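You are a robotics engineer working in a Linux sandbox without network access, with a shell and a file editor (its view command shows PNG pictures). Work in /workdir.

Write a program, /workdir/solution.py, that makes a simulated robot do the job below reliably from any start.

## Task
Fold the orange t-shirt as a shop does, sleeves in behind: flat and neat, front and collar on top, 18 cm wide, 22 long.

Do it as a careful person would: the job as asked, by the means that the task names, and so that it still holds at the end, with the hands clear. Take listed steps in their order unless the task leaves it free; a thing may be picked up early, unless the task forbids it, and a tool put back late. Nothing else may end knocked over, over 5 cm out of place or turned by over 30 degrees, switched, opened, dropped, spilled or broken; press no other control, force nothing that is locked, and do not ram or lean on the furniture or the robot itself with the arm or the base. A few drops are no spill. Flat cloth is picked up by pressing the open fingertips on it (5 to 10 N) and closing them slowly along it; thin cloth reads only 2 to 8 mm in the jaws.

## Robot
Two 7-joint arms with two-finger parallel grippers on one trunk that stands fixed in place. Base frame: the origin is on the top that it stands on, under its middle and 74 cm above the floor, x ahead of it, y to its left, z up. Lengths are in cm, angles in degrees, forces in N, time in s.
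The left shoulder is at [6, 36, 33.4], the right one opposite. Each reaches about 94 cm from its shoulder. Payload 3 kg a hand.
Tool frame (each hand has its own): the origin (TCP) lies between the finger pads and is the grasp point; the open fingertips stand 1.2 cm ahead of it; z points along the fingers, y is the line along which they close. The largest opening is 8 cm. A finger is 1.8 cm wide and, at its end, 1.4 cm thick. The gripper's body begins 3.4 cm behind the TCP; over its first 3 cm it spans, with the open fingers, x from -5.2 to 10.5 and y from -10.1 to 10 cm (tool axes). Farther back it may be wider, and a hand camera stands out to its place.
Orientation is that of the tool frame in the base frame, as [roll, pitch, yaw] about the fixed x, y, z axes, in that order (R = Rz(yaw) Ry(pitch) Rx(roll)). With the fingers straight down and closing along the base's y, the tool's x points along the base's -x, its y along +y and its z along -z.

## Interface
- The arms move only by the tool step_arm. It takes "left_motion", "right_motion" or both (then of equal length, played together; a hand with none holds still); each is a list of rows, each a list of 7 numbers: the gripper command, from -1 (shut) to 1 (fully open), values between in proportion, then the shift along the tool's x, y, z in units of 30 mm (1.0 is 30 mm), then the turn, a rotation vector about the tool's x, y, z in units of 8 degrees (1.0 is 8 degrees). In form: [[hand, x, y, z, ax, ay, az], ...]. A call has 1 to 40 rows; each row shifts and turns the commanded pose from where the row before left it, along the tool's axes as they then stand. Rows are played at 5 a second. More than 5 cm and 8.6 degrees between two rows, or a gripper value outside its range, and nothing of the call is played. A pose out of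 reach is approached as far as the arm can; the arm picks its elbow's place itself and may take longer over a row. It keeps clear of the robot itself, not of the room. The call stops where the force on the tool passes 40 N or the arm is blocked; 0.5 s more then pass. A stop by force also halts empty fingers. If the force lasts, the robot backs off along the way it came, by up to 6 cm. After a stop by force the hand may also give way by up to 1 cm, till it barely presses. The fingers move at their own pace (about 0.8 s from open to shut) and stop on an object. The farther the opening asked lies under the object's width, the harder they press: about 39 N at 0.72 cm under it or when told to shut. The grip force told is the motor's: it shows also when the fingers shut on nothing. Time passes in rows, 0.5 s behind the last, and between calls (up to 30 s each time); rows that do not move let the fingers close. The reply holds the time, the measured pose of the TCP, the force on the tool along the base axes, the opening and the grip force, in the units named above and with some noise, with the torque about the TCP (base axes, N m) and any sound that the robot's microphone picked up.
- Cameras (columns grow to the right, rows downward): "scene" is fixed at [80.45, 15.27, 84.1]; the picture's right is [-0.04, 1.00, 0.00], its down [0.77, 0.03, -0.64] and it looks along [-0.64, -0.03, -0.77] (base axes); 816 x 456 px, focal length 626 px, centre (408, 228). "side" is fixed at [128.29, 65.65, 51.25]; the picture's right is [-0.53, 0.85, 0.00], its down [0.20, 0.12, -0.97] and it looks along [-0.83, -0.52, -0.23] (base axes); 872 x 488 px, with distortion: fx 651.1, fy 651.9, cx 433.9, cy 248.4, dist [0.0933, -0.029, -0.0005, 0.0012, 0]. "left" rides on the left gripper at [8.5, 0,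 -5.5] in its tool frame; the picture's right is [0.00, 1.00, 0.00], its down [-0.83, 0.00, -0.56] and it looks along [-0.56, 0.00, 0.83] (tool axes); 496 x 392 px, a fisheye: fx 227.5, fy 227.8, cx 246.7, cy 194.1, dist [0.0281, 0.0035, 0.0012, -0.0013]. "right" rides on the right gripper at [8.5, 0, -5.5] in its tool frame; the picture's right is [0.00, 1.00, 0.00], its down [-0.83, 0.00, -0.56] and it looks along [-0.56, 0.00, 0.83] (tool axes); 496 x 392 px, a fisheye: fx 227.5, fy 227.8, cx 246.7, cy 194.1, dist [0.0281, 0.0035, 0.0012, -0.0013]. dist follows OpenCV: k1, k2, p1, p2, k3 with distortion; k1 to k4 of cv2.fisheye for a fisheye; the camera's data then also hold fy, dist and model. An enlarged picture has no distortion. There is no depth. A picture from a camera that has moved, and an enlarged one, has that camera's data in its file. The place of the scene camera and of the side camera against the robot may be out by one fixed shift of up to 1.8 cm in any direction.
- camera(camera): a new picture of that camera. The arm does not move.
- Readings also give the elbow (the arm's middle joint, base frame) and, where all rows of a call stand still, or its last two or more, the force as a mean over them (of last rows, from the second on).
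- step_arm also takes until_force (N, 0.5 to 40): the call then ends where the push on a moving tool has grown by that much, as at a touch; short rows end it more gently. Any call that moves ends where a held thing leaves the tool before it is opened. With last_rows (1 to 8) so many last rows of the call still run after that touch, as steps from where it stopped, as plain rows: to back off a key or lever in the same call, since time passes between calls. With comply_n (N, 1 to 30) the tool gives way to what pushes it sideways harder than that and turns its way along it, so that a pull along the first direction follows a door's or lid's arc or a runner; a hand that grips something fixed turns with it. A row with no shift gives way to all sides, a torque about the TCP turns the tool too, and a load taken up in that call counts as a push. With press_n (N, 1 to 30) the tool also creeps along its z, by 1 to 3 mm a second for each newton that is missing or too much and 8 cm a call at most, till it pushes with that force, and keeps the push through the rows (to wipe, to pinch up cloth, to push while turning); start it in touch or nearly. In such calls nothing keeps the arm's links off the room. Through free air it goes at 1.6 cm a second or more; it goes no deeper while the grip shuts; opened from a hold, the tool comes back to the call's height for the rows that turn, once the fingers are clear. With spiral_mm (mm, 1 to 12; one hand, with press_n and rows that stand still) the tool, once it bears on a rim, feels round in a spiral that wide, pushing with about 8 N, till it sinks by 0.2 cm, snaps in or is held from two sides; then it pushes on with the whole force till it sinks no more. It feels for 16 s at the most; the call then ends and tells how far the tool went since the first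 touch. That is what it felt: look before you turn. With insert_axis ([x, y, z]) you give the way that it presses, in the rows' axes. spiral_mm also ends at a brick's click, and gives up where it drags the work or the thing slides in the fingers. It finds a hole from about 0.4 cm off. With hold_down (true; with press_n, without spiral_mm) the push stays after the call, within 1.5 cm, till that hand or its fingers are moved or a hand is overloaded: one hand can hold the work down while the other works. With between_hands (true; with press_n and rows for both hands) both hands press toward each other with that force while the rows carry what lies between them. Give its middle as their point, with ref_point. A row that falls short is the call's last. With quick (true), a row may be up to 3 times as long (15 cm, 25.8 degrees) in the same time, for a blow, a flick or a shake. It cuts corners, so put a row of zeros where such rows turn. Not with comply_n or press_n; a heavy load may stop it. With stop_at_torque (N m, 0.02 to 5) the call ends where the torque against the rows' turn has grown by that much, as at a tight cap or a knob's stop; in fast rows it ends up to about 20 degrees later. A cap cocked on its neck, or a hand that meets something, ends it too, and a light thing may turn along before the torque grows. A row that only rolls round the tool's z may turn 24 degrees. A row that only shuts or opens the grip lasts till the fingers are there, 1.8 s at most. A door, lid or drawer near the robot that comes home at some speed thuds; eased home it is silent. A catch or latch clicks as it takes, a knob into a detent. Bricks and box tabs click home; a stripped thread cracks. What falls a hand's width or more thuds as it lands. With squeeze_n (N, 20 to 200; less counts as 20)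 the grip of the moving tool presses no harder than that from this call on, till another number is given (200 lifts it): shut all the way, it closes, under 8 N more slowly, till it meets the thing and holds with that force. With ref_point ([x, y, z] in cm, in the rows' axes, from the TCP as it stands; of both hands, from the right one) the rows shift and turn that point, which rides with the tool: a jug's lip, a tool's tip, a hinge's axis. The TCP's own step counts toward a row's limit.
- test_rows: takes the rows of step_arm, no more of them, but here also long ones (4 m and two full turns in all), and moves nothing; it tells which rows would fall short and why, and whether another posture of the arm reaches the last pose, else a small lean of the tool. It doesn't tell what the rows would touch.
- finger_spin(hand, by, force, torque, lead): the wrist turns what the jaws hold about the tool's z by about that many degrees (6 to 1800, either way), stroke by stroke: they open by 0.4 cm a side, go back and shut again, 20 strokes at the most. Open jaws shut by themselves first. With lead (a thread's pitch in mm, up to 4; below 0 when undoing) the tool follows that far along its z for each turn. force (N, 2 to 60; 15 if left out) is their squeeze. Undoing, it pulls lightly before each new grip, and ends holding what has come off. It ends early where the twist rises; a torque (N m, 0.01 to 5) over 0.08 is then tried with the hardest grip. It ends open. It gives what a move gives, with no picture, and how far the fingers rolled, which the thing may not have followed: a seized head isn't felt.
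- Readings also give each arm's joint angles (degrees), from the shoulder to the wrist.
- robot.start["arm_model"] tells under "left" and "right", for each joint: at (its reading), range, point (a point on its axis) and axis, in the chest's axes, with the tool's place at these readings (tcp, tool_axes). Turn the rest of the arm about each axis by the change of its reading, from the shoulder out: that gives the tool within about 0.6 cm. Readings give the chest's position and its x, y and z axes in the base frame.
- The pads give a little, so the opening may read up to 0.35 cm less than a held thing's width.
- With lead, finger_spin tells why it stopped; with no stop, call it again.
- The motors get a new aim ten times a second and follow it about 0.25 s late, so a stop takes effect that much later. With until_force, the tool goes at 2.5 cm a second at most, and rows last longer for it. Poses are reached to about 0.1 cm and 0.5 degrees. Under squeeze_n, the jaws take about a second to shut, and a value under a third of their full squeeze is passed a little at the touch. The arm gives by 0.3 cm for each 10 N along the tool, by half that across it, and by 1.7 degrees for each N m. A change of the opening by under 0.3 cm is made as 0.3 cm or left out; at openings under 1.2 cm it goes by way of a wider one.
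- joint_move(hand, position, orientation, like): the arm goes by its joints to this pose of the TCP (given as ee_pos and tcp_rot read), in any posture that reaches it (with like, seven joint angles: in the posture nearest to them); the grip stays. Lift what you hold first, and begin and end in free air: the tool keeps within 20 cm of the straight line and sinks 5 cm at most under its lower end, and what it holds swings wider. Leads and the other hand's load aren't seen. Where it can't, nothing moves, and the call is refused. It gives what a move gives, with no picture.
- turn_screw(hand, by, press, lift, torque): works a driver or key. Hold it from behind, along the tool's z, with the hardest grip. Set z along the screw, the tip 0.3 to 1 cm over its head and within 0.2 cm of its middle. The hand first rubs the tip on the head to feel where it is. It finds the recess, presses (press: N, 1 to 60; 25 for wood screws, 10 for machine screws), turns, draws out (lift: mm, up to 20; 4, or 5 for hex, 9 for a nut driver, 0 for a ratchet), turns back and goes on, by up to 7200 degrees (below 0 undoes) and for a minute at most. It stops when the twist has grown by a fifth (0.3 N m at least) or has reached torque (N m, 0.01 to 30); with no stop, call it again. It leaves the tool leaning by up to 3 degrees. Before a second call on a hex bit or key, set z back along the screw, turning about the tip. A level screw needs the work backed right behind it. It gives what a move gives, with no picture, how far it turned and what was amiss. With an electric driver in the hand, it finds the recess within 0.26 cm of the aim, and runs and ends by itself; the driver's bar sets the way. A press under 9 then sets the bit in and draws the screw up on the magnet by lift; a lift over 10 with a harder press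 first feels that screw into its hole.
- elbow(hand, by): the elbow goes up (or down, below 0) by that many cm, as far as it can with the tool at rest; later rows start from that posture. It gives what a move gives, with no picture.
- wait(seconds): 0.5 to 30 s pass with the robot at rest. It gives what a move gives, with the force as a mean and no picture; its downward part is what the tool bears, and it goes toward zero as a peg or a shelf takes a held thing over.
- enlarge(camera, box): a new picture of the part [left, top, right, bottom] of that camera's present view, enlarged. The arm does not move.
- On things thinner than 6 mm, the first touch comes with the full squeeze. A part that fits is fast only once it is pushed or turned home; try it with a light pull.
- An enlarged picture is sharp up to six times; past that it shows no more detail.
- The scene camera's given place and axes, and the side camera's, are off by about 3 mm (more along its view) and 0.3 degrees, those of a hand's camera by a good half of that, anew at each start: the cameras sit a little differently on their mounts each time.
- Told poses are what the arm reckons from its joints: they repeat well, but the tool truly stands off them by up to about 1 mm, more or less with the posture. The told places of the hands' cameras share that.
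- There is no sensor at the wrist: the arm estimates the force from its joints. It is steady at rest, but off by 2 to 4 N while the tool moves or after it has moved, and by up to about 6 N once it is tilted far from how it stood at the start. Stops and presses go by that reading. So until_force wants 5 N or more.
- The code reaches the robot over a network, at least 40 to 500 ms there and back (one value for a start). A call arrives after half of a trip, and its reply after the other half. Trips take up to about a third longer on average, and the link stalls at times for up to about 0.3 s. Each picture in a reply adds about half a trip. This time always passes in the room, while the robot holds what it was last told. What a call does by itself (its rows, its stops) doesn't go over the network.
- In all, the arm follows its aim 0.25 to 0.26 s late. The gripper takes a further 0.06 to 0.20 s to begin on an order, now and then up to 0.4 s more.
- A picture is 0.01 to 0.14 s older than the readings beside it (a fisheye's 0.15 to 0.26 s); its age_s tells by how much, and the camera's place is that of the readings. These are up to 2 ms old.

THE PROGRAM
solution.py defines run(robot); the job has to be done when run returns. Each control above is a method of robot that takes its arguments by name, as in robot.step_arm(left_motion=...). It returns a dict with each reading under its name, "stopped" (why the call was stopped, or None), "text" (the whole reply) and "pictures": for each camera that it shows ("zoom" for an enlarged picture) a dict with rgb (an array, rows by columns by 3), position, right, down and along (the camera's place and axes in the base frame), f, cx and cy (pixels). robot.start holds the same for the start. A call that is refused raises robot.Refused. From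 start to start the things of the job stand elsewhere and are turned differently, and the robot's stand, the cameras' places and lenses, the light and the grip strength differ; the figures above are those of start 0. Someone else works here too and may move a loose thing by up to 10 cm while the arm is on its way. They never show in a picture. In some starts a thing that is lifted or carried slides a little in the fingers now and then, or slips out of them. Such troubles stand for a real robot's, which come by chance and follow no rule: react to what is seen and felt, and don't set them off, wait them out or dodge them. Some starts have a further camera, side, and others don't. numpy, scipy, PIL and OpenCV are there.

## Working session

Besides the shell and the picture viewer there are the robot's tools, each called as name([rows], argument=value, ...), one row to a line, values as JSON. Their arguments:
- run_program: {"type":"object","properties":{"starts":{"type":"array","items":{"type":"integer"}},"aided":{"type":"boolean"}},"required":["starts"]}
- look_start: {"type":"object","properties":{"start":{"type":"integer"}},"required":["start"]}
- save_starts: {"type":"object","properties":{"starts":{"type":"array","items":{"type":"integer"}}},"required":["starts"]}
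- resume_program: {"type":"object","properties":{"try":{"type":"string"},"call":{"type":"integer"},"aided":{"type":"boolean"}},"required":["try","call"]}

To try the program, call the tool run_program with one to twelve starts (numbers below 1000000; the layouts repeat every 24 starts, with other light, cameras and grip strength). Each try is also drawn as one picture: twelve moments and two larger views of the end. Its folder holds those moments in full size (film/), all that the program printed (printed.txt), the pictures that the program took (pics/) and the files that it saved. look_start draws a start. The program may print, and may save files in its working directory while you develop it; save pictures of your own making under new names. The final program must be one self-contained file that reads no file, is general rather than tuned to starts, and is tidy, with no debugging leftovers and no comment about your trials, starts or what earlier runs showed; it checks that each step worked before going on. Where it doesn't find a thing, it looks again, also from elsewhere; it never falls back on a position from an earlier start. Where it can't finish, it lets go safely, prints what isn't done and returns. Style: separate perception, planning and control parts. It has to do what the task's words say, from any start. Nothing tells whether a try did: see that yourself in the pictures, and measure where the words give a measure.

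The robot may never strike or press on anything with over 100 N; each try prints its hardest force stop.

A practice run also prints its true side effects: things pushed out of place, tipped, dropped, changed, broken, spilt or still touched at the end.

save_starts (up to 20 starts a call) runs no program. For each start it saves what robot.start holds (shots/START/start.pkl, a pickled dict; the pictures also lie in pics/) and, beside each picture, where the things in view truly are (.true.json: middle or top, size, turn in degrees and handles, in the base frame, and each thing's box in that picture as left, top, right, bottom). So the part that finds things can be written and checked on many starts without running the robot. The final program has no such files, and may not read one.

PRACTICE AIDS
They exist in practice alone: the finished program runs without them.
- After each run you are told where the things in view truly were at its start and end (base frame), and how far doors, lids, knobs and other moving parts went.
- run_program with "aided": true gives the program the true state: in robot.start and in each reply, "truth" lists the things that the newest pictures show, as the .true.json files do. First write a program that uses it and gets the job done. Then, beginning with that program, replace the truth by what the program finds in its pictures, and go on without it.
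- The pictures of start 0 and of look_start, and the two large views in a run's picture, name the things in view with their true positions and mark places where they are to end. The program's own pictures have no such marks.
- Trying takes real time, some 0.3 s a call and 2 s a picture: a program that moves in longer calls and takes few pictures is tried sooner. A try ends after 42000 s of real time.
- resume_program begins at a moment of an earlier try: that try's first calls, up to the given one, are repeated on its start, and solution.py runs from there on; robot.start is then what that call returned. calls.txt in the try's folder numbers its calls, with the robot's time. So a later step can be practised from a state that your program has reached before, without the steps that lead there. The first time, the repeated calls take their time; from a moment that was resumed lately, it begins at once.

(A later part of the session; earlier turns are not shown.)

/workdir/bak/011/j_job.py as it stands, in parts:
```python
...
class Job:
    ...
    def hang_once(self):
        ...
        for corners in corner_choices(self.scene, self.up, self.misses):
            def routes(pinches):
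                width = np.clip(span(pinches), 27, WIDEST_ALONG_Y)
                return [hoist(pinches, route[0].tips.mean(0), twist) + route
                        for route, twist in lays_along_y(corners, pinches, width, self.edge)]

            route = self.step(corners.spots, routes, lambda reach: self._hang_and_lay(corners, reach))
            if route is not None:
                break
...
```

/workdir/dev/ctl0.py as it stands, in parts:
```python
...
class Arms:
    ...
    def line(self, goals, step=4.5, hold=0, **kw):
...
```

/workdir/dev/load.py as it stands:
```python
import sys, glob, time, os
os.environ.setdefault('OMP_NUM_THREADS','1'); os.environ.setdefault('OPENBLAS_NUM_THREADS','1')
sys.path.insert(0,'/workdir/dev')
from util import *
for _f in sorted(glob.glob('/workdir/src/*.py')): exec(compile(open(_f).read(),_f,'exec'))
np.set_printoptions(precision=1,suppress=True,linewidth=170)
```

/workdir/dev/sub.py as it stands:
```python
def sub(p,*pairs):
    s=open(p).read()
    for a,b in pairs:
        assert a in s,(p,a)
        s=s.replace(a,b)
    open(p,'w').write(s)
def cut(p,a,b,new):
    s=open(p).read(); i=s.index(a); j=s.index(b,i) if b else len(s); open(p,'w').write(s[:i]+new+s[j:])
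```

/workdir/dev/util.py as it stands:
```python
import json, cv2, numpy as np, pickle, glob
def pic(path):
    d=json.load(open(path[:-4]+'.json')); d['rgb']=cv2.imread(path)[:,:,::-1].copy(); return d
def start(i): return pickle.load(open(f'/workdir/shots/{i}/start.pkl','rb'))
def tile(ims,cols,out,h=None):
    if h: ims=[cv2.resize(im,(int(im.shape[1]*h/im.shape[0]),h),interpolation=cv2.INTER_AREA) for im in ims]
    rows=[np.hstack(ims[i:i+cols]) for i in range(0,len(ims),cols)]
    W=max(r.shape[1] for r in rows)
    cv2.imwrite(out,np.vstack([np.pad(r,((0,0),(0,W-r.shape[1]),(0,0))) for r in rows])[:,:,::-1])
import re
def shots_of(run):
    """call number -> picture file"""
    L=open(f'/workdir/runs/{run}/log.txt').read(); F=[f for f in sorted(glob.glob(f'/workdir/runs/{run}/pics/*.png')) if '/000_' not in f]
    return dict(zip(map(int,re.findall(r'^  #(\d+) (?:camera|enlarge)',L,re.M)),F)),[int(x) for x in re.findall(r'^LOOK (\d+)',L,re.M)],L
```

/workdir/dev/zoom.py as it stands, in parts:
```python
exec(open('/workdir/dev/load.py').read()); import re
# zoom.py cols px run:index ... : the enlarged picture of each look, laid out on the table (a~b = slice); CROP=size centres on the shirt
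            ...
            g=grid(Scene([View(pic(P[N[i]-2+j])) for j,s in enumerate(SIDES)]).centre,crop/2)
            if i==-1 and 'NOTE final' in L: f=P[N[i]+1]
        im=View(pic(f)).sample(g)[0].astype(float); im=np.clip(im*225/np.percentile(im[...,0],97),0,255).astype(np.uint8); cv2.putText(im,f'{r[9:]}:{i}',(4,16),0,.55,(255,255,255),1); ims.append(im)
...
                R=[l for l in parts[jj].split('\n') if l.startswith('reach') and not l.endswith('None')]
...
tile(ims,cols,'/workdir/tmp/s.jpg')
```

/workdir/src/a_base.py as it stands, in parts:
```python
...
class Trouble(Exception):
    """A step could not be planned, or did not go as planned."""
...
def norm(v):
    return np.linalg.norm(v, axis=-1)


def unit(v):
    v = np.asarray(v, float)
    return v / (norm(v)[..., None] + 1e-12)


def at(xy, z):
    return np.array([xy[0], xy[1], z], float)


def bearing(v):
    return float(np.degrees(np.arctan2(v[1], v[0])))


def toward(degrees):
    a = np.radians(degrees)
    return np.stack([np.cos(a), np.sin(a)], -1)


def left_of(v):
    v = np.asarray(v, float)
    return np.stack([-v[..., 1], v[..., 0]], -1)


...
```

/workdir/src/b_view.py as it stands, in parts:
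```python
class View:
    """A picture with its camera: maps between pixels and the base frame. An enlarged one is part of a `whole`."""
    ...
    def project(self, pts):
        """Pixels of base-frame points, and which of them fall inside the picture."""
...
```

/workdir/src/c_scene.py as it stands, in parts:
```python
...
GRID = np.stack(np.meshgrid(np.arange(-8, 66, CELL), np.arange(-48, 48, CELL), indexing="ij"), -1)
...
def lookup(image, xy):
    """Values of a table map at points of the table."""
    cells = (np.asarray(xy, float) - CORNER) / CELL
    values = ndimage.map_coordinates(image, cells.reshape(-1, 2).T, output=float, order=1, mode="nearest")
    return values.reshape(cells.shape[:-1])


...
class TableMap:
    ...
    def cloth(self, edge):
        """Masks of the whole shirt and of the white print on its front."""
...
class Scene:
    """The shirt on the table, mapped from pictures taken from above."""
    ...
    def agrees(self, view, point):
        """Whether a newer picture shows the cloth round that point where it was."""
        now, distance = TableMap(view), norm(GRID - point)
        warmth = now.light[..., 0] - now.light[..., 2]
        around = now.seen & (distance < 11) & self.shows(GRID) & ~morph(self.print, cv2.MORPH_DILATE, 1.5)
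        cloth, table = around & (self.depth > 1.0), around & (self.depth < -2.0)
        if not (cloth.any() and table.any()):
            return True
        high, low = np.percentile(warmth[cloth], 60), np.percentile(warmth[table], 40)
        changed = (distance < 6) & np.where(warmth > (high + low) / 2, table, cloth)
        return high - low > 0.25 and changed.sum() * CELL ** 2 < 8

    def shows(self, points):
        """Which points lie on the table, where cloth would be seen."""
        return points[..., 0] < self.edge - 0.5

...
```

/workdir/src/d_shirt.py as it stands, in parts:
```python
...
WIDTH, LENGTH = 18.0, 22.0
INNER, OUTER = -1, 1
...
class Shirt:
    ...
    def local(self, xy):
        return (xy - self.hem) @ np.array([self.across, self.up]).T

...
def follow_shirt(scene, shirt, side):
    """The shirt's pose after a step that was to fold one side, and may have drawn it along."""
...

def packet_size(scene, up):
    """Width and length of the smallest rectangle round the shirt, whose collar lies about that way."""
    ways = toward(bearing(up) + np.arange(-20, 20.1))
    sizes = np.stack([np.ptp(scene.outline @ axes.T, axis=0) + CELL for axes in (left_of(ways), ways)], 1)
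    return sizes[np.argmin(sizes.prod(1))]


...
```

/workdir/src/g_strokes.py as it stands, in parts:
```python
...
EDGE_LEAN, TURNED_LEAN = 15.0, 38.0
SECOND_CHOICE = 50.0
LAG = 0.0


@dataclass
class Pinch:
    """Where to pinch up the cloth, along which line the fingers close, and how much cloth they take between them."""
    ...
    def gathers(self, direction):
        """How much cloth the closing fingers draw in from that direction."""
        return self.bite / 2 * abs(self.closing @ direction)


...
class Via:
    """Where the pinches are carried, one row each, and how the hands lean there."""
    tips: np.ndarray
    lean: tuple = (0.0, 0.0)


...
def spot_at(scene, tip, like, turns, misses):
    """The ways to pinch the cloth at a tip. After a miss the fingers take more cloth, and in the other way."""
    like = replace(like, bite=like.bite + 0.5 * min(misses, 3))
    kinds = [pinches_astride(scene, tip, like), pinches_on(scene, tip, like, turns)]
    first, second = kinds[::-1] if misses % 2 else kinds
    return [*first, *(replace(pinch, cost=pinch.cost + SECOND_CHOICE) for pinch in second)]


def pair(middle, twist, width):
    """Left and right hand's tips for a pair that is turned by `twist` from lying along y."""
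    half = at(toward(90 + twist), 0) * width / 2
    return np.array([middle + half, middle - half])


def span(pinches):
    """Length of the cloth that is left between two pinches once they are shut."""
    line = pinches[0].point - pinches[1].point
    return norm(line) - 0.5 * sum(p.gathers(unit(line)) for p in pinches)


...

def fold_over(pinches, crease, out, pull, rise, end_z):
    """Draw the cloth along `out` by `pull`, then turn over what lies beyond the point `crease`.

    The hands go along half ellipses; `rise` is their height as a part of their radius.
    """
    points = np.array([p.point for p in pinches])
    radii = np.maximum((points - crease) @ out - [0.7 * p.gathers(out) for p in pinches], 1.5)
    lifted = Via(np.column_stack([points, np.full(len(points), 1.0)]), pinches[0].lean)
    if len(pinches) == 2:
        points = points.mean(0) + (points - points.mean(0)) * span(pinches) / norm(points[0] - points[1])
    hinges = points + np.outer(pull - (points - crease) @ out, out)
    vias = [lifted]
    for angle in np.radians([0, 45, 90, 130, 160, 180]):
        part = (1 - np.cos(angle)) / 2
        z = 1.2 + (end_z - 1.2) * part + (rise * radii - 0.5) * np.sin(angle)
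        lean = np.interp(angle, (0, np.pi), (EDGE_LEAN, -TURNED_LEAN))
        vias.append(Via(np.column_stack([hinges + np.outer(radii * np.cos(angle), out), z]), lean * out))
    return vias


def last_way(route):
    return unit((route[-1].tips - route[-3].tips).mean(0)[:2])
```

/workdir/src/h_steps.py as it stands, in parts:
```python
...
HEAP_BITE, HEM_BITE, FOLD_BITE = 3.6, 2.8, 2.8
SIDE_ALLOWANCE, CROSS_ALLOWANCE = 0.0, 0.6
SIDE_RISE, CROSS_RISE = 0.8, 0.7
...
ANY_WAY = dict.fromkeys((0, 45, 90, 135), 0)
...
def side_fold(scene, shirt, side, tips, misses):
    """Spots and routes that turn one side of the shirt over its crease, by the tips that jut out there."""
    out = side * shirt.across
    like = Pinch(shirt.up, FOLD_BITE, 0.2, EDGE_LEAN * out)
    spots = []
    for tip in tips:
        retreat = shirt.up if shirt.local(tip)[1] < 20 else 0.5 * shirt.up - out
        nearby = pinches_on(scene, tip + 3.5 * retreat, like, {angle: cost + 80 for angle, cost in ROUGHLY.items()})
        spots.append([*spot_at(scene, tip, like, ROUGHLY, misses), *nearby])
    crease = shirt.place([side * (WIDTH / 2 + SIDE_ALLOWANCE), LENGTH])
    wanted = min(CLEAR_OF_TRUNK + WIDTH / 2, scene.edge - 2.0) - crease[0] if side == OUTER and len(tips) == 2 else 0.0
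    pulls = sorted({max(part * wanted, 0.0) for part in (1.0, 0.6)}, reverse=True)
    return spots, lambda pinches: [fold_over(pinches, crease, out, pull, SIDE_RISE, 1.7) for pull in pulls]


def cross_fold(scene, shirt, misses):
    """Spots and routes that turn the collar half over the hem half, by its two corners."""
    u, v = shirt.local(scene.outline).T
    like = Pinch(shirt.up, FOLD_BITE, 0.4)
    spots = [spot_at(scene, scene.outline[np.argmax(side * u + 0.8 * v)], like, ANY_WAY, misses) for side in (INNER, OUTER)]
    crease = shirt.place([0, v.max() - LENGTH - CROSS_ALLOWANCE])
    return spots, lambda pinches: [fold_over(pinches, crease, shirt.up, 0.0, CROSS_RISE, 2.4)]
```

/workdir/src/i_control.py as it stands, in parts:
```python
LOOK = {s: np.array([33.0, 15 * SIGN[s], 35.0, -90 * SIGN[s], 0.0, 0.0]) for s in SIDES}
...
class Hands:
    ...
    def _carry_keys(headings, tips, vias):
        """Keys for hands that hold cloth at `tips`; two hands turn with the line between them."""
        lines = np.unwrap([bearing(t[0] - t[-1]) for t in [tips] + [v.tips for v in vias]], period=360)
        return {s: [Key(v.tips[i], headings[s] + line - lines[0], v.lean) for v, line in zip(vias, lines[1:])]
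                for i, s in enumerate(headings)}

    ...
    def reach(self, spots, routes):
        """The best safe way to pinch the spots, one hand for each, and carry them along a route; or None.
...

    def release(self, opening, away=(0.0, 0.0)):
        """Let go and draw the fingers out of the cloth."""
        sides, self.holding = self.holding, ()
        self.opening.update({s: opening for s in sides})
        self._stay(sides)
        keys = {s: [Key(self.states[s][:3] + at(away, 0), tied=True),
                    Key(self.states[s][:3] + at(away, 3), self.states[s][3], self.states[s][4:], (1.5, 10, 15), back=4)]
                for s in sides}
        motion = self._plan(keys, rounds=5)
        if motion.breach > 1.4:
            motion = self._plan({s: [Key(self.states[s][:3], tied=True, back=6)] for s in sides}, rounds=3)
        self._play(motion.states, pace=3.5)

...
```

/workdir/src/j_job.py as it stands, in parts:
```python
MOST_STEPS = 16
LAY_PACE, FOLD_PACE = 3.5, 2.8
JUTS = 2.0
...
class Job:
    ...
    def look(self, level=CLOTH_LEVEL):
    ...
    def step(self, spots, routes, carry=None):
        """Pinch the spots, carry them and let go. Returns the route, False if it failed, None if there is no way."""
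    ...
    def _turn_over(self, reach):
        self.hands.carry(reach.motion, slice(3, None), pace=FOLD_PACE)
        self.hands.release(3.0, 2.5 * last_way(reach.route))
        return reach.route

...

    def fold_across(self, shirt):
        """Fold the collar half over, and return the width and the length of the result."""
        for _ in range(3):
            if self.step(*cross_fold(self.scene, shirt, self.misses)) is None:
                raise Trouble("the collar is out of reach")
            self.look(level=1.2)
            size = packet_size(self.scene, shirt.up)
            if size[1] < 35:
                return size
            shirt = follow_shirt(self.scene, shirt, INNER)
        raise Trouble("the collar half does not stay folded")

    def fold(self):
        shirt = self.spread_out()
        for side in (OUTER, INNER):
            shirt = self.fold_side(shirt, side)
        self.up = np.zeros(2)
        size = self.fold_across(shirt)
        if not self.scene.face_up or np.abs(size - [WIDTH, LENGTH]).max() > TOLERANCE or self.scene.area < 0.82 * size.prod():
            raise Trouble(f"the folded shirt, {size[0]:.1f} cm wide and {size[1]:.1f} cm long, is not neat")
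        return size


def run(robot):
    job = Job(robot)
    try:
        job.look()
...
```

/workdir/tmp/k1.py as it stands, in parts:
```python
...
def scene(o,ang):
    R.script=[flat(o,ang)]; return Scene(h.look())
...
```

View /workdir/tmp/s.jpg

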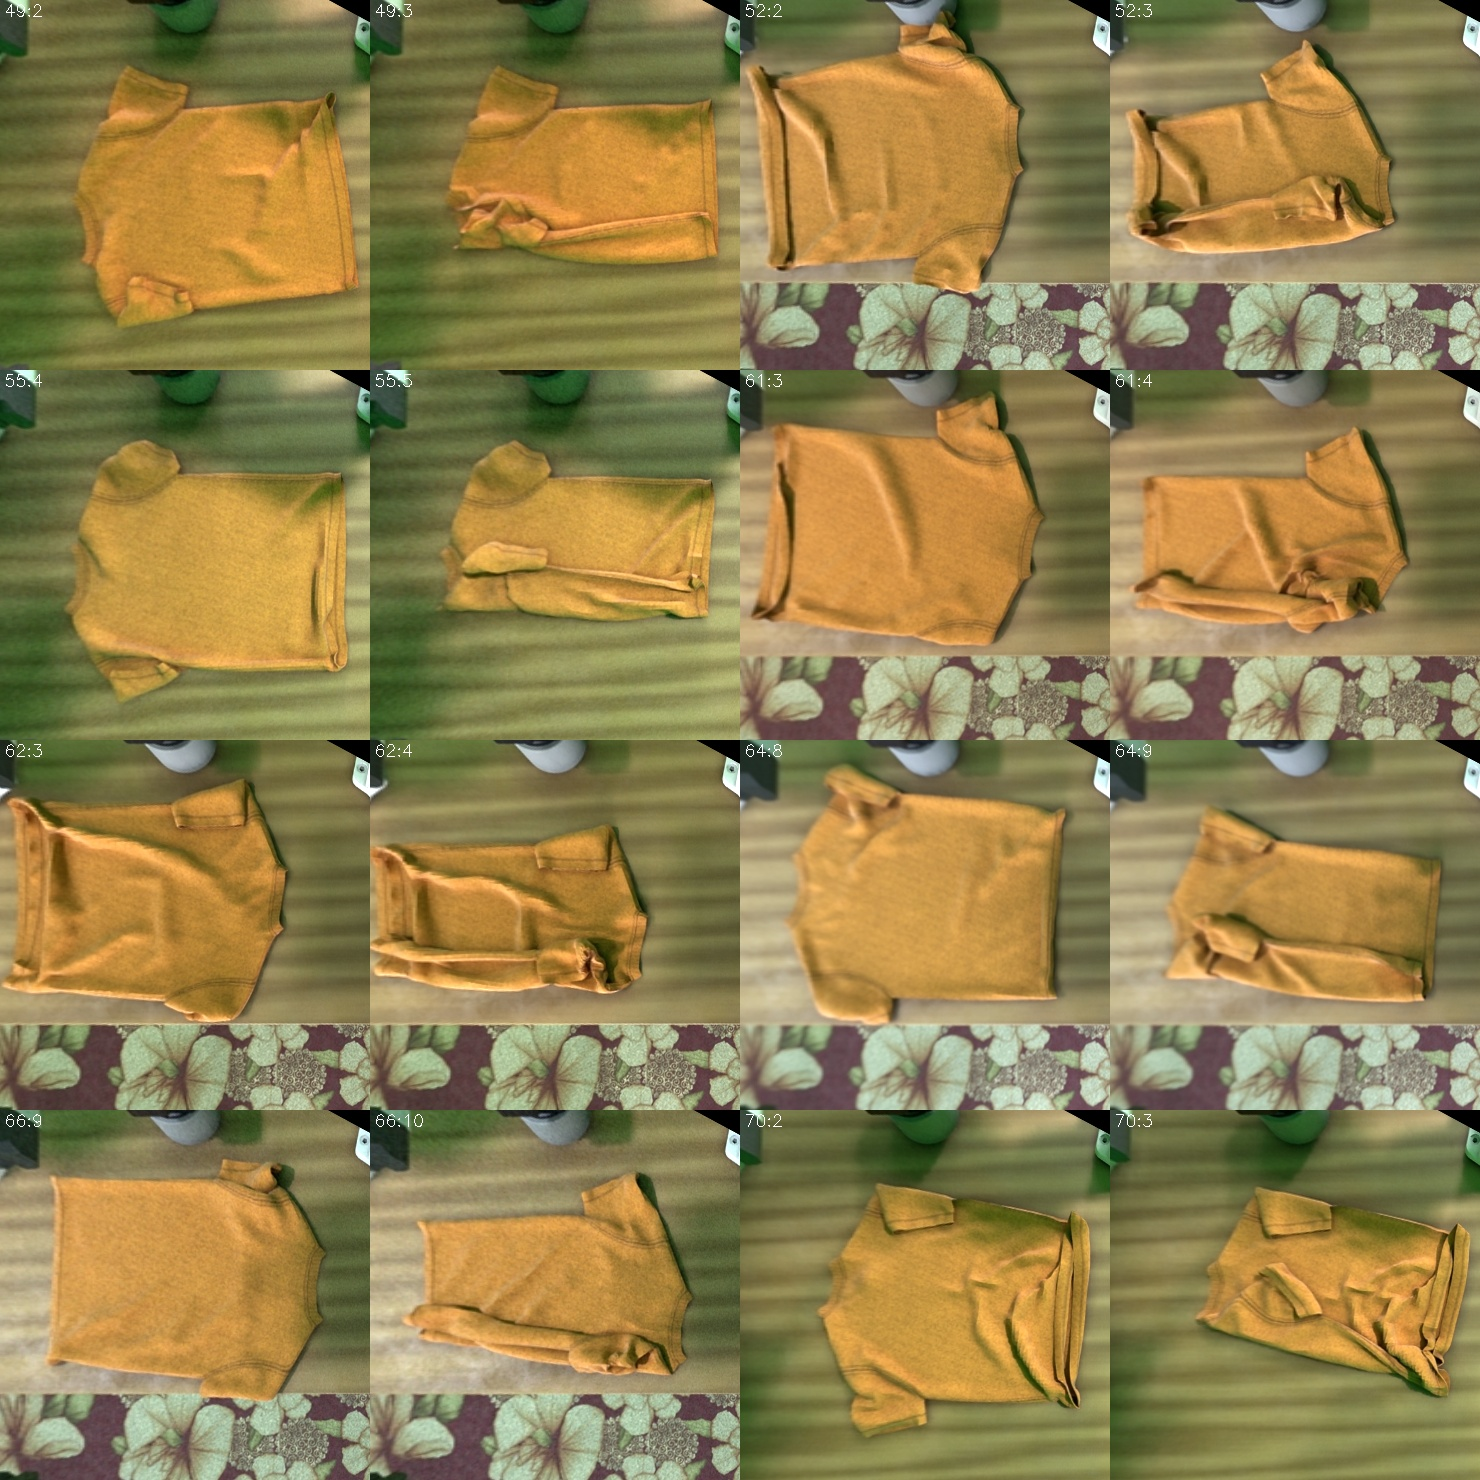

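```bash
cd /workdir; python3 - <<'EOF'
exec(open('dev/sub.py').read())
sub('dev/zoom.py',("; ims.append(im)\n","""; ims.append(im)
        if os.environ.get('MARK'):
            px=lambda p:tuple(np.round((np.array(p[:2])-g[0,0,:2])/(g[1,0,0]-g[0,0,0]))[::-1].astype(int).tolist()); parts=re.split(r'^LOOK',L,flags=re.M)[1:]; j=i%len(N)
            for jj in (j,j-1):
                R=[l for l in parts[jj].split('\\n') if l.startswith('reach') and not l.endswith('None')]
                if not R or jj<0: continue
                R=eval(re.split(r'\\] \\d+s ',R[-1])[1],{'array':np.array})
                for (p,c,cost,o),st in zip(R[3],R[4]):
                    if jj==j: cv2.line(im,px(p-toward(c)*o/2),px(p+toward(c)*o/2),(0,0,255) if cost<50 else (255,0,0),2)
                    else: cv2.circle(im,px(st[6:8]),4,(0,255,255),1)
"""))
EOF
MARK=1 RUN=013 python3 dev/zoom.py 3 450 55:-4~-1 61:-4~-1 66:-4~-1
```

```text
(no output)
```

View /workdir/tmp/s.jpg

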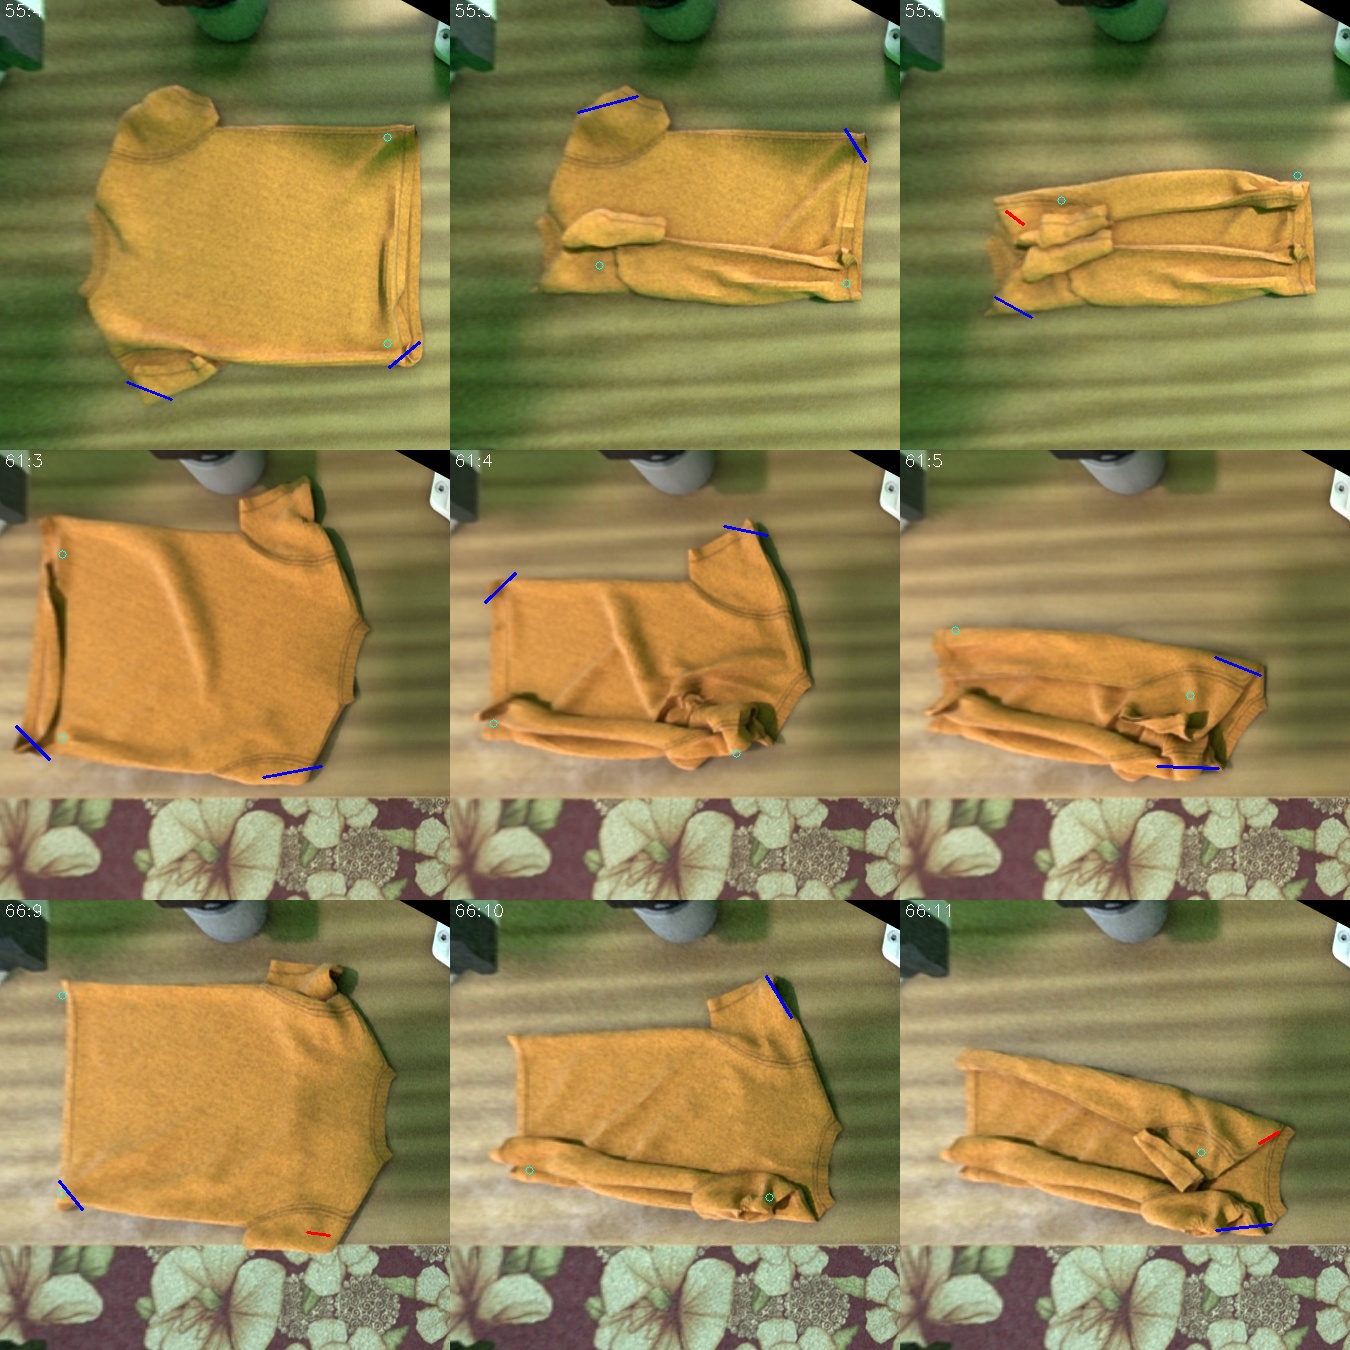

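```bash
cd /workdir; cat > dev/creases.py <<'EOF'
exec(open('/workdir/dev/load.py').read())
# for each side fold: how far the real crease lies inside the planned one, at v=3,12,22,31,38; then the widths there
def scene_at(P,n,edge): return Scene([View(pic(P[n-2+j])) for j in (0,1)],0.8,edge)
for run in sorted(os.path.basename(r) for r in glob.glob('/workdir/runs/'+sys.argv[1])):
    P,N,L=shots_of(run); parts=re.split(r'^LOOK',L,flags=re.M)[1:]; sh=None; edge=float(re.findall(r'edge (\S+) star',L)[-1]); Z=re.findall(r'^TRUTH (\d+) .*"top_z": ([\d.]+)',L,re.M); Z={int(a):b for a,b in Z}
    for j,part in enumerate(parts[:-1]):
        for m in re.findall(r'^NOTE (?:laid|side -?1) (Shirt\(.*?misfit=\S+\))',part,re.M): sh=eval(m,{'array':np.array,'np':np,'Shirt':Shirt})
        m=re.search(r'^NOTE side (-?1)',parts[j+1],re.M); R=[l for l in part.split('\n') if l.startswith('reach') and not l.endswith('None')]
        if 'NOTE final' in parts[j+1]: print('     final top_z',Z.get(N[j+1]-1))
        if not m or not R: continue
        side=int(m[1]); R=eval(re.split(r'\] \d+s ',R[-1])[1],{'array':np.array}); a,b=scene_at(P,N[j],edge),scene_at(P,N[j+1],edge)
        def edges(sc,sg):
            u,v=sh.local(sc.outline).T; return np.array([(sg*u[np.abs(v-x)<1.0]).max(initial=-99) for x in (5,12,22,31,38)])
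        moved=-(edges(b,-side)-edges(a,-side))[:3].mean()
        H=sorted([(sh.local(p)*[side,1],sh.local(st[6:8])*[side,1]-[moved,0],cost>=50) for (p,c,cost,o),st in zip(R[3],R[4])],key=lambda h:h[0][1])
        print(run[-2:],f'{side:2d} mv {moved:4.1f}',' '.join(f"({p[0]:4.1f},{p[1]:4.1f})>{e[0]:4.1f}{'c' if on else ' '}" for p,e,on in H),'crease u',edges(b,side)-moved,'z',Z.get(N[j]-1),Z.get(N[j+1]-1))
EOF
python3 dev/creases.py '013_*'
```

```text
49  1 mv  0.5 (14.2, 3.3)> 4.5  (16.1,38.9)> 4.1  crease u [9.2 9.4 8.3 6.1 4.6] z 2.9 4.9
49 -1 mv  0.2 (15.4, 7.3)> 3.0  (18.0,39.2)>-0.7  crease u [6.2 6.1 6.4 5.8 4.4] z 4.9 5.0
     final top_z 5.6
52  1 mv  8.1 (14.8, 6.1)> 4.0  (19.8,34.7)>-1.4c crease u [2.7 5.2 6.2 6.2 5.8] z 3.1 5.4
52 -1 mv -1.2 (10.9, 8.3)> 8.3  (15.9,36.0)> 0.5c crease u [3.6 7.7 6.9 4.7 2.5] z 5.4 4.9
     final top_z 6.8
55  1 mv  0.7 (14.6, 3.1)> 4.6  (19.3,36.1)> 2.3  crease u [6.5 6.6 6.8 5.8 5.7] z 2.7 5.4
55 -1 mv  0.2 (11.5, 4.4)> 7.4  (16.8,36.3)> 4.2  crease u [6.  7.7 7.5 6.2 5.3] z 5.4 4.3
     final top_z 5.5
57  1 mv  0.3 (14.5, 3.5)> 4.6  (16.8,36.1)> 1.5  crease u [8.6 9.1 8.6 6.9 5.6] z 3.5 3.9
61  1 mv  7.5 (14.6, 3.7)> 4.4  (14.9,37.6)> 5.2  crease u [6.1 6.5 6.8 6.9 4.5] z 2.7 4.4
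61 -1 mv  0.1 (12.1, 4.5)> 6.5  (19.4,36.2)>-1.9  crease u [6.7 6.6 6.2 4.9 3.7] z 4.4 4.2
     final top_z 6.9
62  1 mv  6.5 (15.2, 3.7)> 5.1  (16.7,36.9)> 4.9  crease u [6.9 8.1 7.7 6.2 6.4] z 2.7 5.0
62 -1 mv  0.2 ( 9.7, 3.5)> 7.2  (14.1,38.3)> 1.9  crease u [10.1  8.8  8.3  6.5  5. ] z 5.0 5.1
     final top_z 5.3
63  1 mv  1.5 (14.8, 5.2)> 5.7  (17.3,37.0)> 3.4  crease u [6.2 6.9 8.4 7.5 6.7] z 2.8 4.6
63 -1 mv  0.1 (14.7,37.9)> 3.9  crease u [7.9 9.9 9.7 9.  6.4] z 4.6 4.5
     final top_z 4.9
64  1 mv  7.7 (13.9, 4.1)> 5.1  (16.5,37.9)>-0.3  crease u [7.4 7.2 6.7 4.7 3.7] z 2.7 4.3
64 -1 mv  0.0 (13.1, 4.2)> 6.0  (18.4,37.6)> 2.9  crease u [6.  7.  6.9 6.7 5.3] z 4.3 6.1
     final top_z 4.6
66  1 mv  6.2 (14.7, 4.4)> 5.2  (16.5,36.9)> 5.6c crease u [6.3 6.5 7.9 8.2 7.9] z 3.4 3.9
66 -1 mv  0.0 (21.1,34.7)> 0.3  crease u [7.8 8.1 8.1 7.5 6.6] z 3.9 3.6
     final top_z 6.2
70  1 mv -0.8 (11.6, 5.3)>11.3  (23.1,35.0)> 1.4  crease u [12.  10.1 10.6 10.2  9.5] z 3.9 4.2
70 -1 mv -0.8 (15.3, 8.6)> 4.4  (12.1,42.1)> 5.5  crease u [-5.9  7.   7.9  7.9  6.1] z 4.2 4.2
     final top_z 4.7
```

```bash
cd /workdir; awk '/^STEP fold 6/{f=1} f&&/^LOOK/{exit} f' runs/013_start55/log.txt | grep -v "^reach" | sed 's/q=.*//; s/_motion//g' | cut -c1-420 | tail -32; grep TRUTH runs/013_start55/log.txt | sed -n '8,11p' | cut -c1-200
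```

```text
      l p=[21.52, 18.85, 8.02] F=[-2.7, 0.0, -0.1] w=4.95 
      r p=[15.97, -7.88, 9.24] F=[-1.1, -0.6, 0.5] w=7.97 
  #105 camera {'camera': 'left'} t=None real=2 T=2785 stop=None
  #106 camera {'camera': 'right'} t=None real=2 T=2787 stop=None
TRUTH 106 {"name": "orange t-shirt", "centre": [28.7, 1.7, 0.8], "corners": [[17.5, 24.1, 1.4], [14.8, -12.1, 1.0], [37.5, -18.4, 0.8], [38.8, 23.6, 1.4]], "top_z": 5.4, "own_corners": [[18.4, 24.0, 1.9], [33.1, 22.7, 2.7], [28.3, -10.6, 2.3], [13.8, -6.7, 1.0]], "lies_open": 0.63, "neck": [33.8, -17.8, 0.2]}
  #107 step_arm {'left': 6, 'right': 6} t=222.4 real=24 T=2811 stop=None
      l p=[18.69, 23.16, 1.61] F=[-3.6, -0.5, 9.9] w=4.95 
      r p=[12.88, -8.68, 1.53] F=[-2.0, -1.5, 9.0] w=7.67 
  #108 step_arm {'left': 3, 'right': 3} t=225.9 real=74 T=2885 stop=None
      l p=[18.65, 23.28, 2.32] F=[-2.5, -2.0, -2.3] w=0.29 
      r p=[12.85, -8.74, 2.18] F=[-1.0, -0.1, -0.5] w=0.25 
  #109 step_arm {'left': 12, 'right': 12} t=229.1 real=70 T=2955 stop=None
      l p=[23.39, 22.23, 2.68] F=[-1.7, -1.0, 2.5] w=0.29 
      r p=[26.48, -8.23, 2.78] F=[-1.4, 0.1, 1.0] w=0.25 
  #110 camera {'camera': 'left'} t=None real=5 T=2961 stop=None
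  #111 camera {'camera': 'right'} t=None real=9 T=2969 stop=None
TRUTH 111 {"name": "orange t-shirt", "centre": [30.2, 1.7, 1.0], "corners": [[37.9, 24.1, 1.8], [22.4, 22.7, 2.3], [24.1, -16.1, 0.5], [37.5, -18.4, 0.8]], "top_z": 4.5, "own_corners": [[23.0, 22.7, 3.3], [32.4, 23.0, 2.8], [29.3, -11.2, 1.7], [27.4, -7.7, 1.7]], "lies_open": 0.46, "neck": [33.8, -17.8, 0.2]}
  #112 step_arm {'left': 1, 'right': 1} t=231.1 real=28 T=2998 stop=None
      l p=[23.32, 22.21, 2.68] F=[-1.6, -1.4, 1.5] w=2.99 
      r p=[26.45, -8.2, 2.74] F=[-1.3, 0.1, 0.8] w=2.95 
  #113 step_arm {'left': 3, 'right': 3} t=232.5 real=26 T=3024 stop=None
      l p=[28.19, 21.83, 8.91] F=[-1.8, -1.2, 2.0] w=2.99 
      r p=[31.1, -8.2, 9.07] F=[-1.1, 0.0, 1.2] w=2.95 
  #114 step_arm {'left': 18, 'right': 18} t=236.9 real=13 T=3036 stop=None
      l p=[33.04, 15.01, 36.24] F=[-0.8, 0.0, 1.6] w=7.97 
      r p=[32.97, -14.97, 36.24] F=[0.5, -1.0, -1.5] w=7.99 
  #115 joint_move {'hand': 'left'} t=238.2 real=2 T=3038 stop=None
      l p=[33.03, 15.03, 36.19] F=[-0.4, -1.7, 2.7] w=7.97 
  #116 camera {'camera': 'left'} t=None real=2 T=3040 stop=None
  #117 camera {'camera': 'right'} t=None real=2 T=3042 stop=None
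TRUTH 117 {"name": "orange t-shirt", "centre": [31.5, 1.6, 1.0], "corners": [[37.9, 24.2, 1.7], [23.5, 23.4, 0.7], [26.9, -16.9, 0.5], [40.4, -17.8, 0.8]], "top_z": 4.3, "own_corners": [[26.3, 22.5, 3.3], [32.4, 23.0, 2.8], [32.0, -11.3, 2.1], [29.4, -7.8, 2.0]], "lies_open": 0.45, "neck": [36.6, -17.6, 0.2]}
  #118 enlarge {'camera': 'left', 'box': [106, 0, 386, 280]} t=None real=2 T=3044 stop=None
TRUTH 55 {"name": "orange t-shirt", "centre": [30.9, 2.2, 0.5], "corners": [[45.2, 22.3, 3.1], [16.2, 21.2, 1.3], [8.0, -7.0, 1.4], [50.4, -11.2, 1.2]], "top_z": 3.1, "own_corners": [[16.2, 21.2, 1.3]
TRUTH 61 {"name": "orange t-shirt", "centre": [30.9, 2.2, 0.5], "corners": [[45.5, 24.5, 0.5], [16.7, 22.3, 0.7], [8.0, -7.0, 1.4], [50.4, -11.2, 1.2]], "top_z": 2.5, "own_corners": [[15.9, 20.6, 0.4]
TRUTH 69 {"name": "orange t-shirt", "centre": [30.9, 2.2, 0.5], "corners": [[45.5, 24.5, 0.5], [16.7, 22.3, 0.7], [8.0, -7.0, 1.4], [50.4, -11.2, 1.2]], "top_z": 2.5, "own_corners": [[15.9, 20.6, 0.4]
TRUTH 79 {"name": "orange t-shirt", "centre": [32.3, 1.5, 0.6], "corners": [[47.2, 22.7, 0.8], [17.0, 21.1, 1.8], [15.1, -13.0, 1.4], [52.1, -11.0, 1.0]], "top_z": 3.3, "own_corners": [[17.3, 20.5, 1.
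```

```bash
cd /workdir
python3 - <<'EOF'
exec(open('dev/sub.py').read())
sub('src/g_strokes.py',('''    """Where the pinches are carried, one row each, and how the hands lean there."""
    tips: np.ndarray
    lean: tuple = (0.0, 0.0)
''','''    """Where the pinches are carried, one row each, how the hands lean there, and how far they may twist the cloth."""
    tips: np.ndarray
    lean: tuple = (0.0, 0.0)
    twist: float = 25.0
'''))
cut('src/g_strokes.py','def fold_over(','def last_way','''def tip_over(pinches, start, way):
    """Lift the folded shirt till it hangs at `start`, then lay it down along `way` like a board."""
    points = np.array([p.point for p in pinches])
    offsets = (points - points.mean(0)) * span(pinches) / norm(points[0] - points[1])
    stages = [(points.mean(0), 5.0, 0)] + [(start + ahead * way, z, lean) for ahead, z, lean in TIP_STAGES]
    return [Via(np.column_stack([middle + offsets, [z, z]]), lean * way, 15.0) for middle, z, lean in stages]


def fold_over(pinches, crease, out, pull, rise, end_z, shifts):
    """Draw the cloth along `out` by `pull`, then turn over what lies beyond the point `crease`.

    The hands go along half ellipses; `rise` is their height as a part of their radius. On the way
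    they drift by `shifts`, one for each.
    """
    points = np.array([p.point for p in pinches])
    radii = np.maximum((points - crease) @ out - [0.7 * p.gathers(out) for p in pinches], 1.5)
    hinges = points + np.outer(pull - (points - crease) @ out, out)
    vias = [Via(np.column_stack([points, np.full(len(points), 1.0)]), np.mean([p.lean for p in pinches], 0), 15.0)]
    for angle in np.radians([0, 45, 90, 130, 160, 180]):
        part = (1 - np.cos(angle)) / 2
        z = 1.2 + (end_z - 1.2) * part + (rise * radii - 0.5) * np.sin(angle)
        xy = hinges + np.outer(radii * np.cos(angle), out) + part * np.array(shifts)
        vias.append(Via(np.column_stack([xy, z]), np.interp(angle, (0, np.pi), (EDGE_LEAN, -TURNED_LEAN)) * out, 15.0))
    return vias


''')
sub('src/g_strokes.py',('LAG = 0.0\n','LAG = 0.0\nTIP_STAGES = (0, 26, 0), (5, 23.5, 0), (14, 18, 5), (22, 10, 12), (26, 2.5, 25)\n'))
sub('src/h_steps.py',('SIDE_ALLOWANCE, CROSS_ALLOWANCE = 0.0, 0.6','SIDE_ALLOWANCE, CROSS_ALLOWANCE = 0.6, 0.6\nSLEEVE_DRIFT, END_BITE, SIDE_END, CROSS_END = 0.5, 2.8, 3.0, 4.5'),
 ('''    return spots, lambda pinches: [fold_over(pinches, crease, out, pull, SIDE_RISE, 1.7) for pull in pulls]
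''','''
    def routes(pinches):
        shifts = [SLEEVE_DRIFT * shirt.up * (shirt.local(p.point)[1] > 20) for p in pinches]
        return [fold_over(pinches, crease, out, pull, SIDE_RISE, SIDE_END, shifts) for pull in pulls]

    return spots, routes
'''))
cut('src/h_steps.py','def cross_fold(',None,'''def end_spots(scene, way, misses):
    """Spots at the two corners of the end that lies that way. Cloth left beyond a pinch would stay turned back."""
    end, spots = (scene.outline @ way).max(), []
    for outward in (way + left_of(way), way - left_of(way)):
        tip = scene.outline[np.argmax(scene.outline @ outward)]
        spot = spot_at(scene, tip, Pinch(way, END_BITE, 0.4, EDGE_LEAN * outward), ANY_WAY, misses)
        spots.append([replace(p, cost=p.cost + 8 * max(end - p.point @ way - 2, 0) ** 2) for p in spot])
    return spots


def cross_fold(scene, up, way, misses):
    """Spots and routes that turn one half of the strip over the other, by its two corners."""
    crease = ((scene.outline @ up).max() - LENGTH - CROSS_ALLOWANCE) * up

    def routes(pinches):
        line = pinches[0].point - pinches[1].point
        shifts = np.outer([0.5, -0.5], unit(line) * span(pinches) - line)
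        return [fold_over(pinches, crease, way, 0.0, CROSS_RISE, CROSS_END, shifts)]

    return end_spots(scene, way, misses), routes


def packet_lay(scene, free, way, misses):
    """Spots and routes that hang the packet, whose open end lies toward `free`, by its crease and lay it along `way`."""
    starts = [np.array([min(x, scene.edge - 12), 0.0]) - 13 * way for x in (33, 30)]
    return end_spots(scene, -free, misses), lambda pinches: [tip_over(pinches, start, way) for start in starts]
''')
sub('src/d_shirt.py',('def packet_size(','''def strip_axis(scene, shirt):
    """The way from the hem half to the collar half, once the sides are folded in."""
    cells = GRID[scene.mask]
    v = shirt.local(cells)[:, 1]
    return unit(cells[v > LENGTH + 6].mean(0) - cells[v < LENGTH - 6].mean(0))


def packet_size('''))
sub('src/i_control.py',('headings[s] + line - lines[0], v.lean) for v, line in zip(vias, lines[1:])]\n                for i, s in enumerate(headings)}','headings[s] + line - lines[0], v.lean, (0, v.twist, 20))\n                    for v, line in zip(vias, lines[1:])] for i, s in enumerate(headings)}'),
 ('def release(self, opening, away=(0.0, 0.0)):','def release(self, opening, away=(0.0, 0.0), rise=0.0):'),
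 ('at(away, 0), tied=True)','at(away, rise), tied=True)'),('at(away, 3), self','at(away, rise + 3), self'))
sub('src/j_job.py',('self.hands.release(3.0, 2.5 * last_way(reach.route))','self.hands.release(FOLD_OPEN, FOLD_AWAY * last_way(reach.route), FOLD_UP)'),('LAY_PACE, FOLD_PACE = 3.5, 2.8','LAY_PACE, FOLD_PACE = 2.2, 2.8\nFOLD_OPEN, FOLD_AWAY, FOLD_UP = 3.5, 2.0, 2.0\nHEM_OVER = False'))
cut('src/j_job.py','    def fold_across(','    def fold(self)','''    def fold_across(self, shirt):
        """Fold the strip in half, and return the way in which the packet's open end lies."""
        for _ in range(3):
            up = strip_axis(self.scene, shirt)
            way = -up if HEM_OVER else up
            if self.step(*cross_fold(self.scene, up, way, self.misses)) is None:
                raise Trouble("the end of the shirt is out of reach")
            self.look(level=1.2)
            if packet_size(self.scene, up)[1] < 35:
                return -way
            shirt = follow_shirt(self.scene, shirt, INNER)
        raise Trouble("the shirt does not stay folded in half")

    def lay_packet(self, free, flip):
        """Hang the packet by its crease and lay it down again. Returns the way in which its open end then lies."""
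        way = np.array([0.0, np.sign(free[1]) * (1 if flip else -1)])
        for _ in range(3):
            route = self.step(*packet_lay(self.scene, free, way, self.misses))
            if route is None:
                break
            self.look(level=1.2)
            if route:
                return -way
        raise Trouble("the folded shirt cannot be taken up")

''')
sub('src/j_job.py',('''        size = self.fold_across(shirt)
''','''        free = self.fold_across(shirt)
        if HEM_OVER:
            free = self.lay_packet(free, True)
        size = packet_size(self.scene, free)
'''))
sub('src/g_strokes.py',('''    offsets = (points - points.mean(0)) * span(pinches) / norm(points[0] - points[1])
    stages = [(points.mean(0), 5.0, 0)] + [(start + ahead * way, z, lean) for ahead, z, lean in TIP_STAGES]
    return [Via(np.column_stack([middle + offsets, [z, z]]), lean * way, 15.0) for middle, z, lean in stages]
''','''    twist = bearing(way) + 180 * (left_of(way) @ (points[0] - points[1]) < 0)
    return [Via(np.column_stack([points, [5.0, 5.0]]), twist=15.0)] + [
        Via(pair(at(start + ahead * way, z), twist, span(pinches)), lean * way, 15.0) for ahead, z, lean in TIP_STAGES]
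'''))
EOF
cat > tmp/a1.py <<'EOF'
exec(open('/workdir/dev/load.py').read())
ims=[]
for s in (48,51,55,63,64):
    P,N,L=shots_of(f'013_start{s}'); parts=re.split(r'^LOOK',L,flags=re.M)[1:]
    for j,part in enumerate(parts):
        if 'been moved' not in part: continue
        R=eval(re.split(r'\] \d+s ',[l for l in part.split('\n') if l.startswith('reach')][-1])[1],{'array':np.array}); sc=Scene([View(pic(P[N[j]-2+k])) for k in (0,1)])
        F=[P[n] for n in P if N[j]<n<N[j+1]-2 and 'zoom' not in P[n]]
        for f,p in zip(F,R[3]):
            v=View(pic(f))
            if not sc.agrees(v,p[0]):
                im=v.rgb.copy()
                for q in v.project(np.c_[sc.outline,0.5+0*sc.outline[:,0]])[0][::2]: cv2.circle(im,tuple(q.astype(int).tolist()),1,(0,0,255))
                for q in v.project(np.c_[p[0]+6*toward(np.arange(0,360,10)),np.zeros(36)])[0]: cv2.circle(im,tuple(q.astype(int).tolist()),1,(255,0,0))
                ims.append(im)
tile(ims,4,'/workdir/tmp/s.jpg',280)
EOF
python3 tmp/a1.py
```

```text
(no output)
```

View /workdir/tmp/s.jpg

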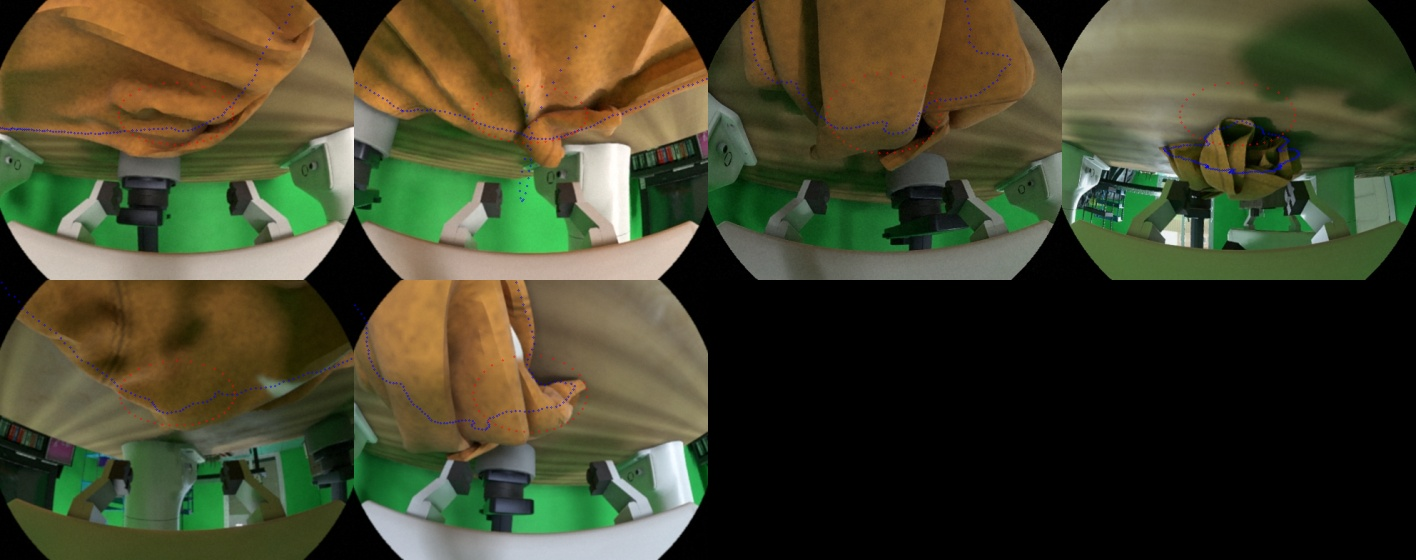

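```bash
cd /workdir && python3 - <<'EOF'
exec(open('dev/sub.py').read())
sub('src/c_scene.py',('''        cloth, table = around & (self.depth > 1.0), around & (self.depth < -2.0)
''','''        sight = [lookup(self.depth, GRID + (view.pos[:2] - GRID) * z / view.pos[2]) for z in range(8)]
        cloth, table = around & (self.depth > 1.0), around & (np.max(sight, 0) < -2.0)
'''),('''        if not (cloth.any() and table.any()):
            return True
        high, low = np.percentile(warmth[cloth], 60), np.percentile(warmth[table], 40)
''','''        bare = now.seen & (distance < 25) & self.shows(GRID) & (np.max(sight, 0) < -2.0)
        if not (cloth.any() and bare.any()):
            return True
        high, low = np.percentile(warmth[cloth], 60), np.percentile(warmth[table if table.sum() > 300 else bare], 40)
'''))
EOF
sed -i 's/^tile.*/print(len(ims))/' tmp/a1.py; python3 tmp/a1.py; MARK=1 RUN=013 python3 dev/zoom.py 6 260 48:0~2 48:4~6 48:8~10 51:1~7 57:0~4 57:6 63:0 64:1~7 66:1~7
```

```text
1
```

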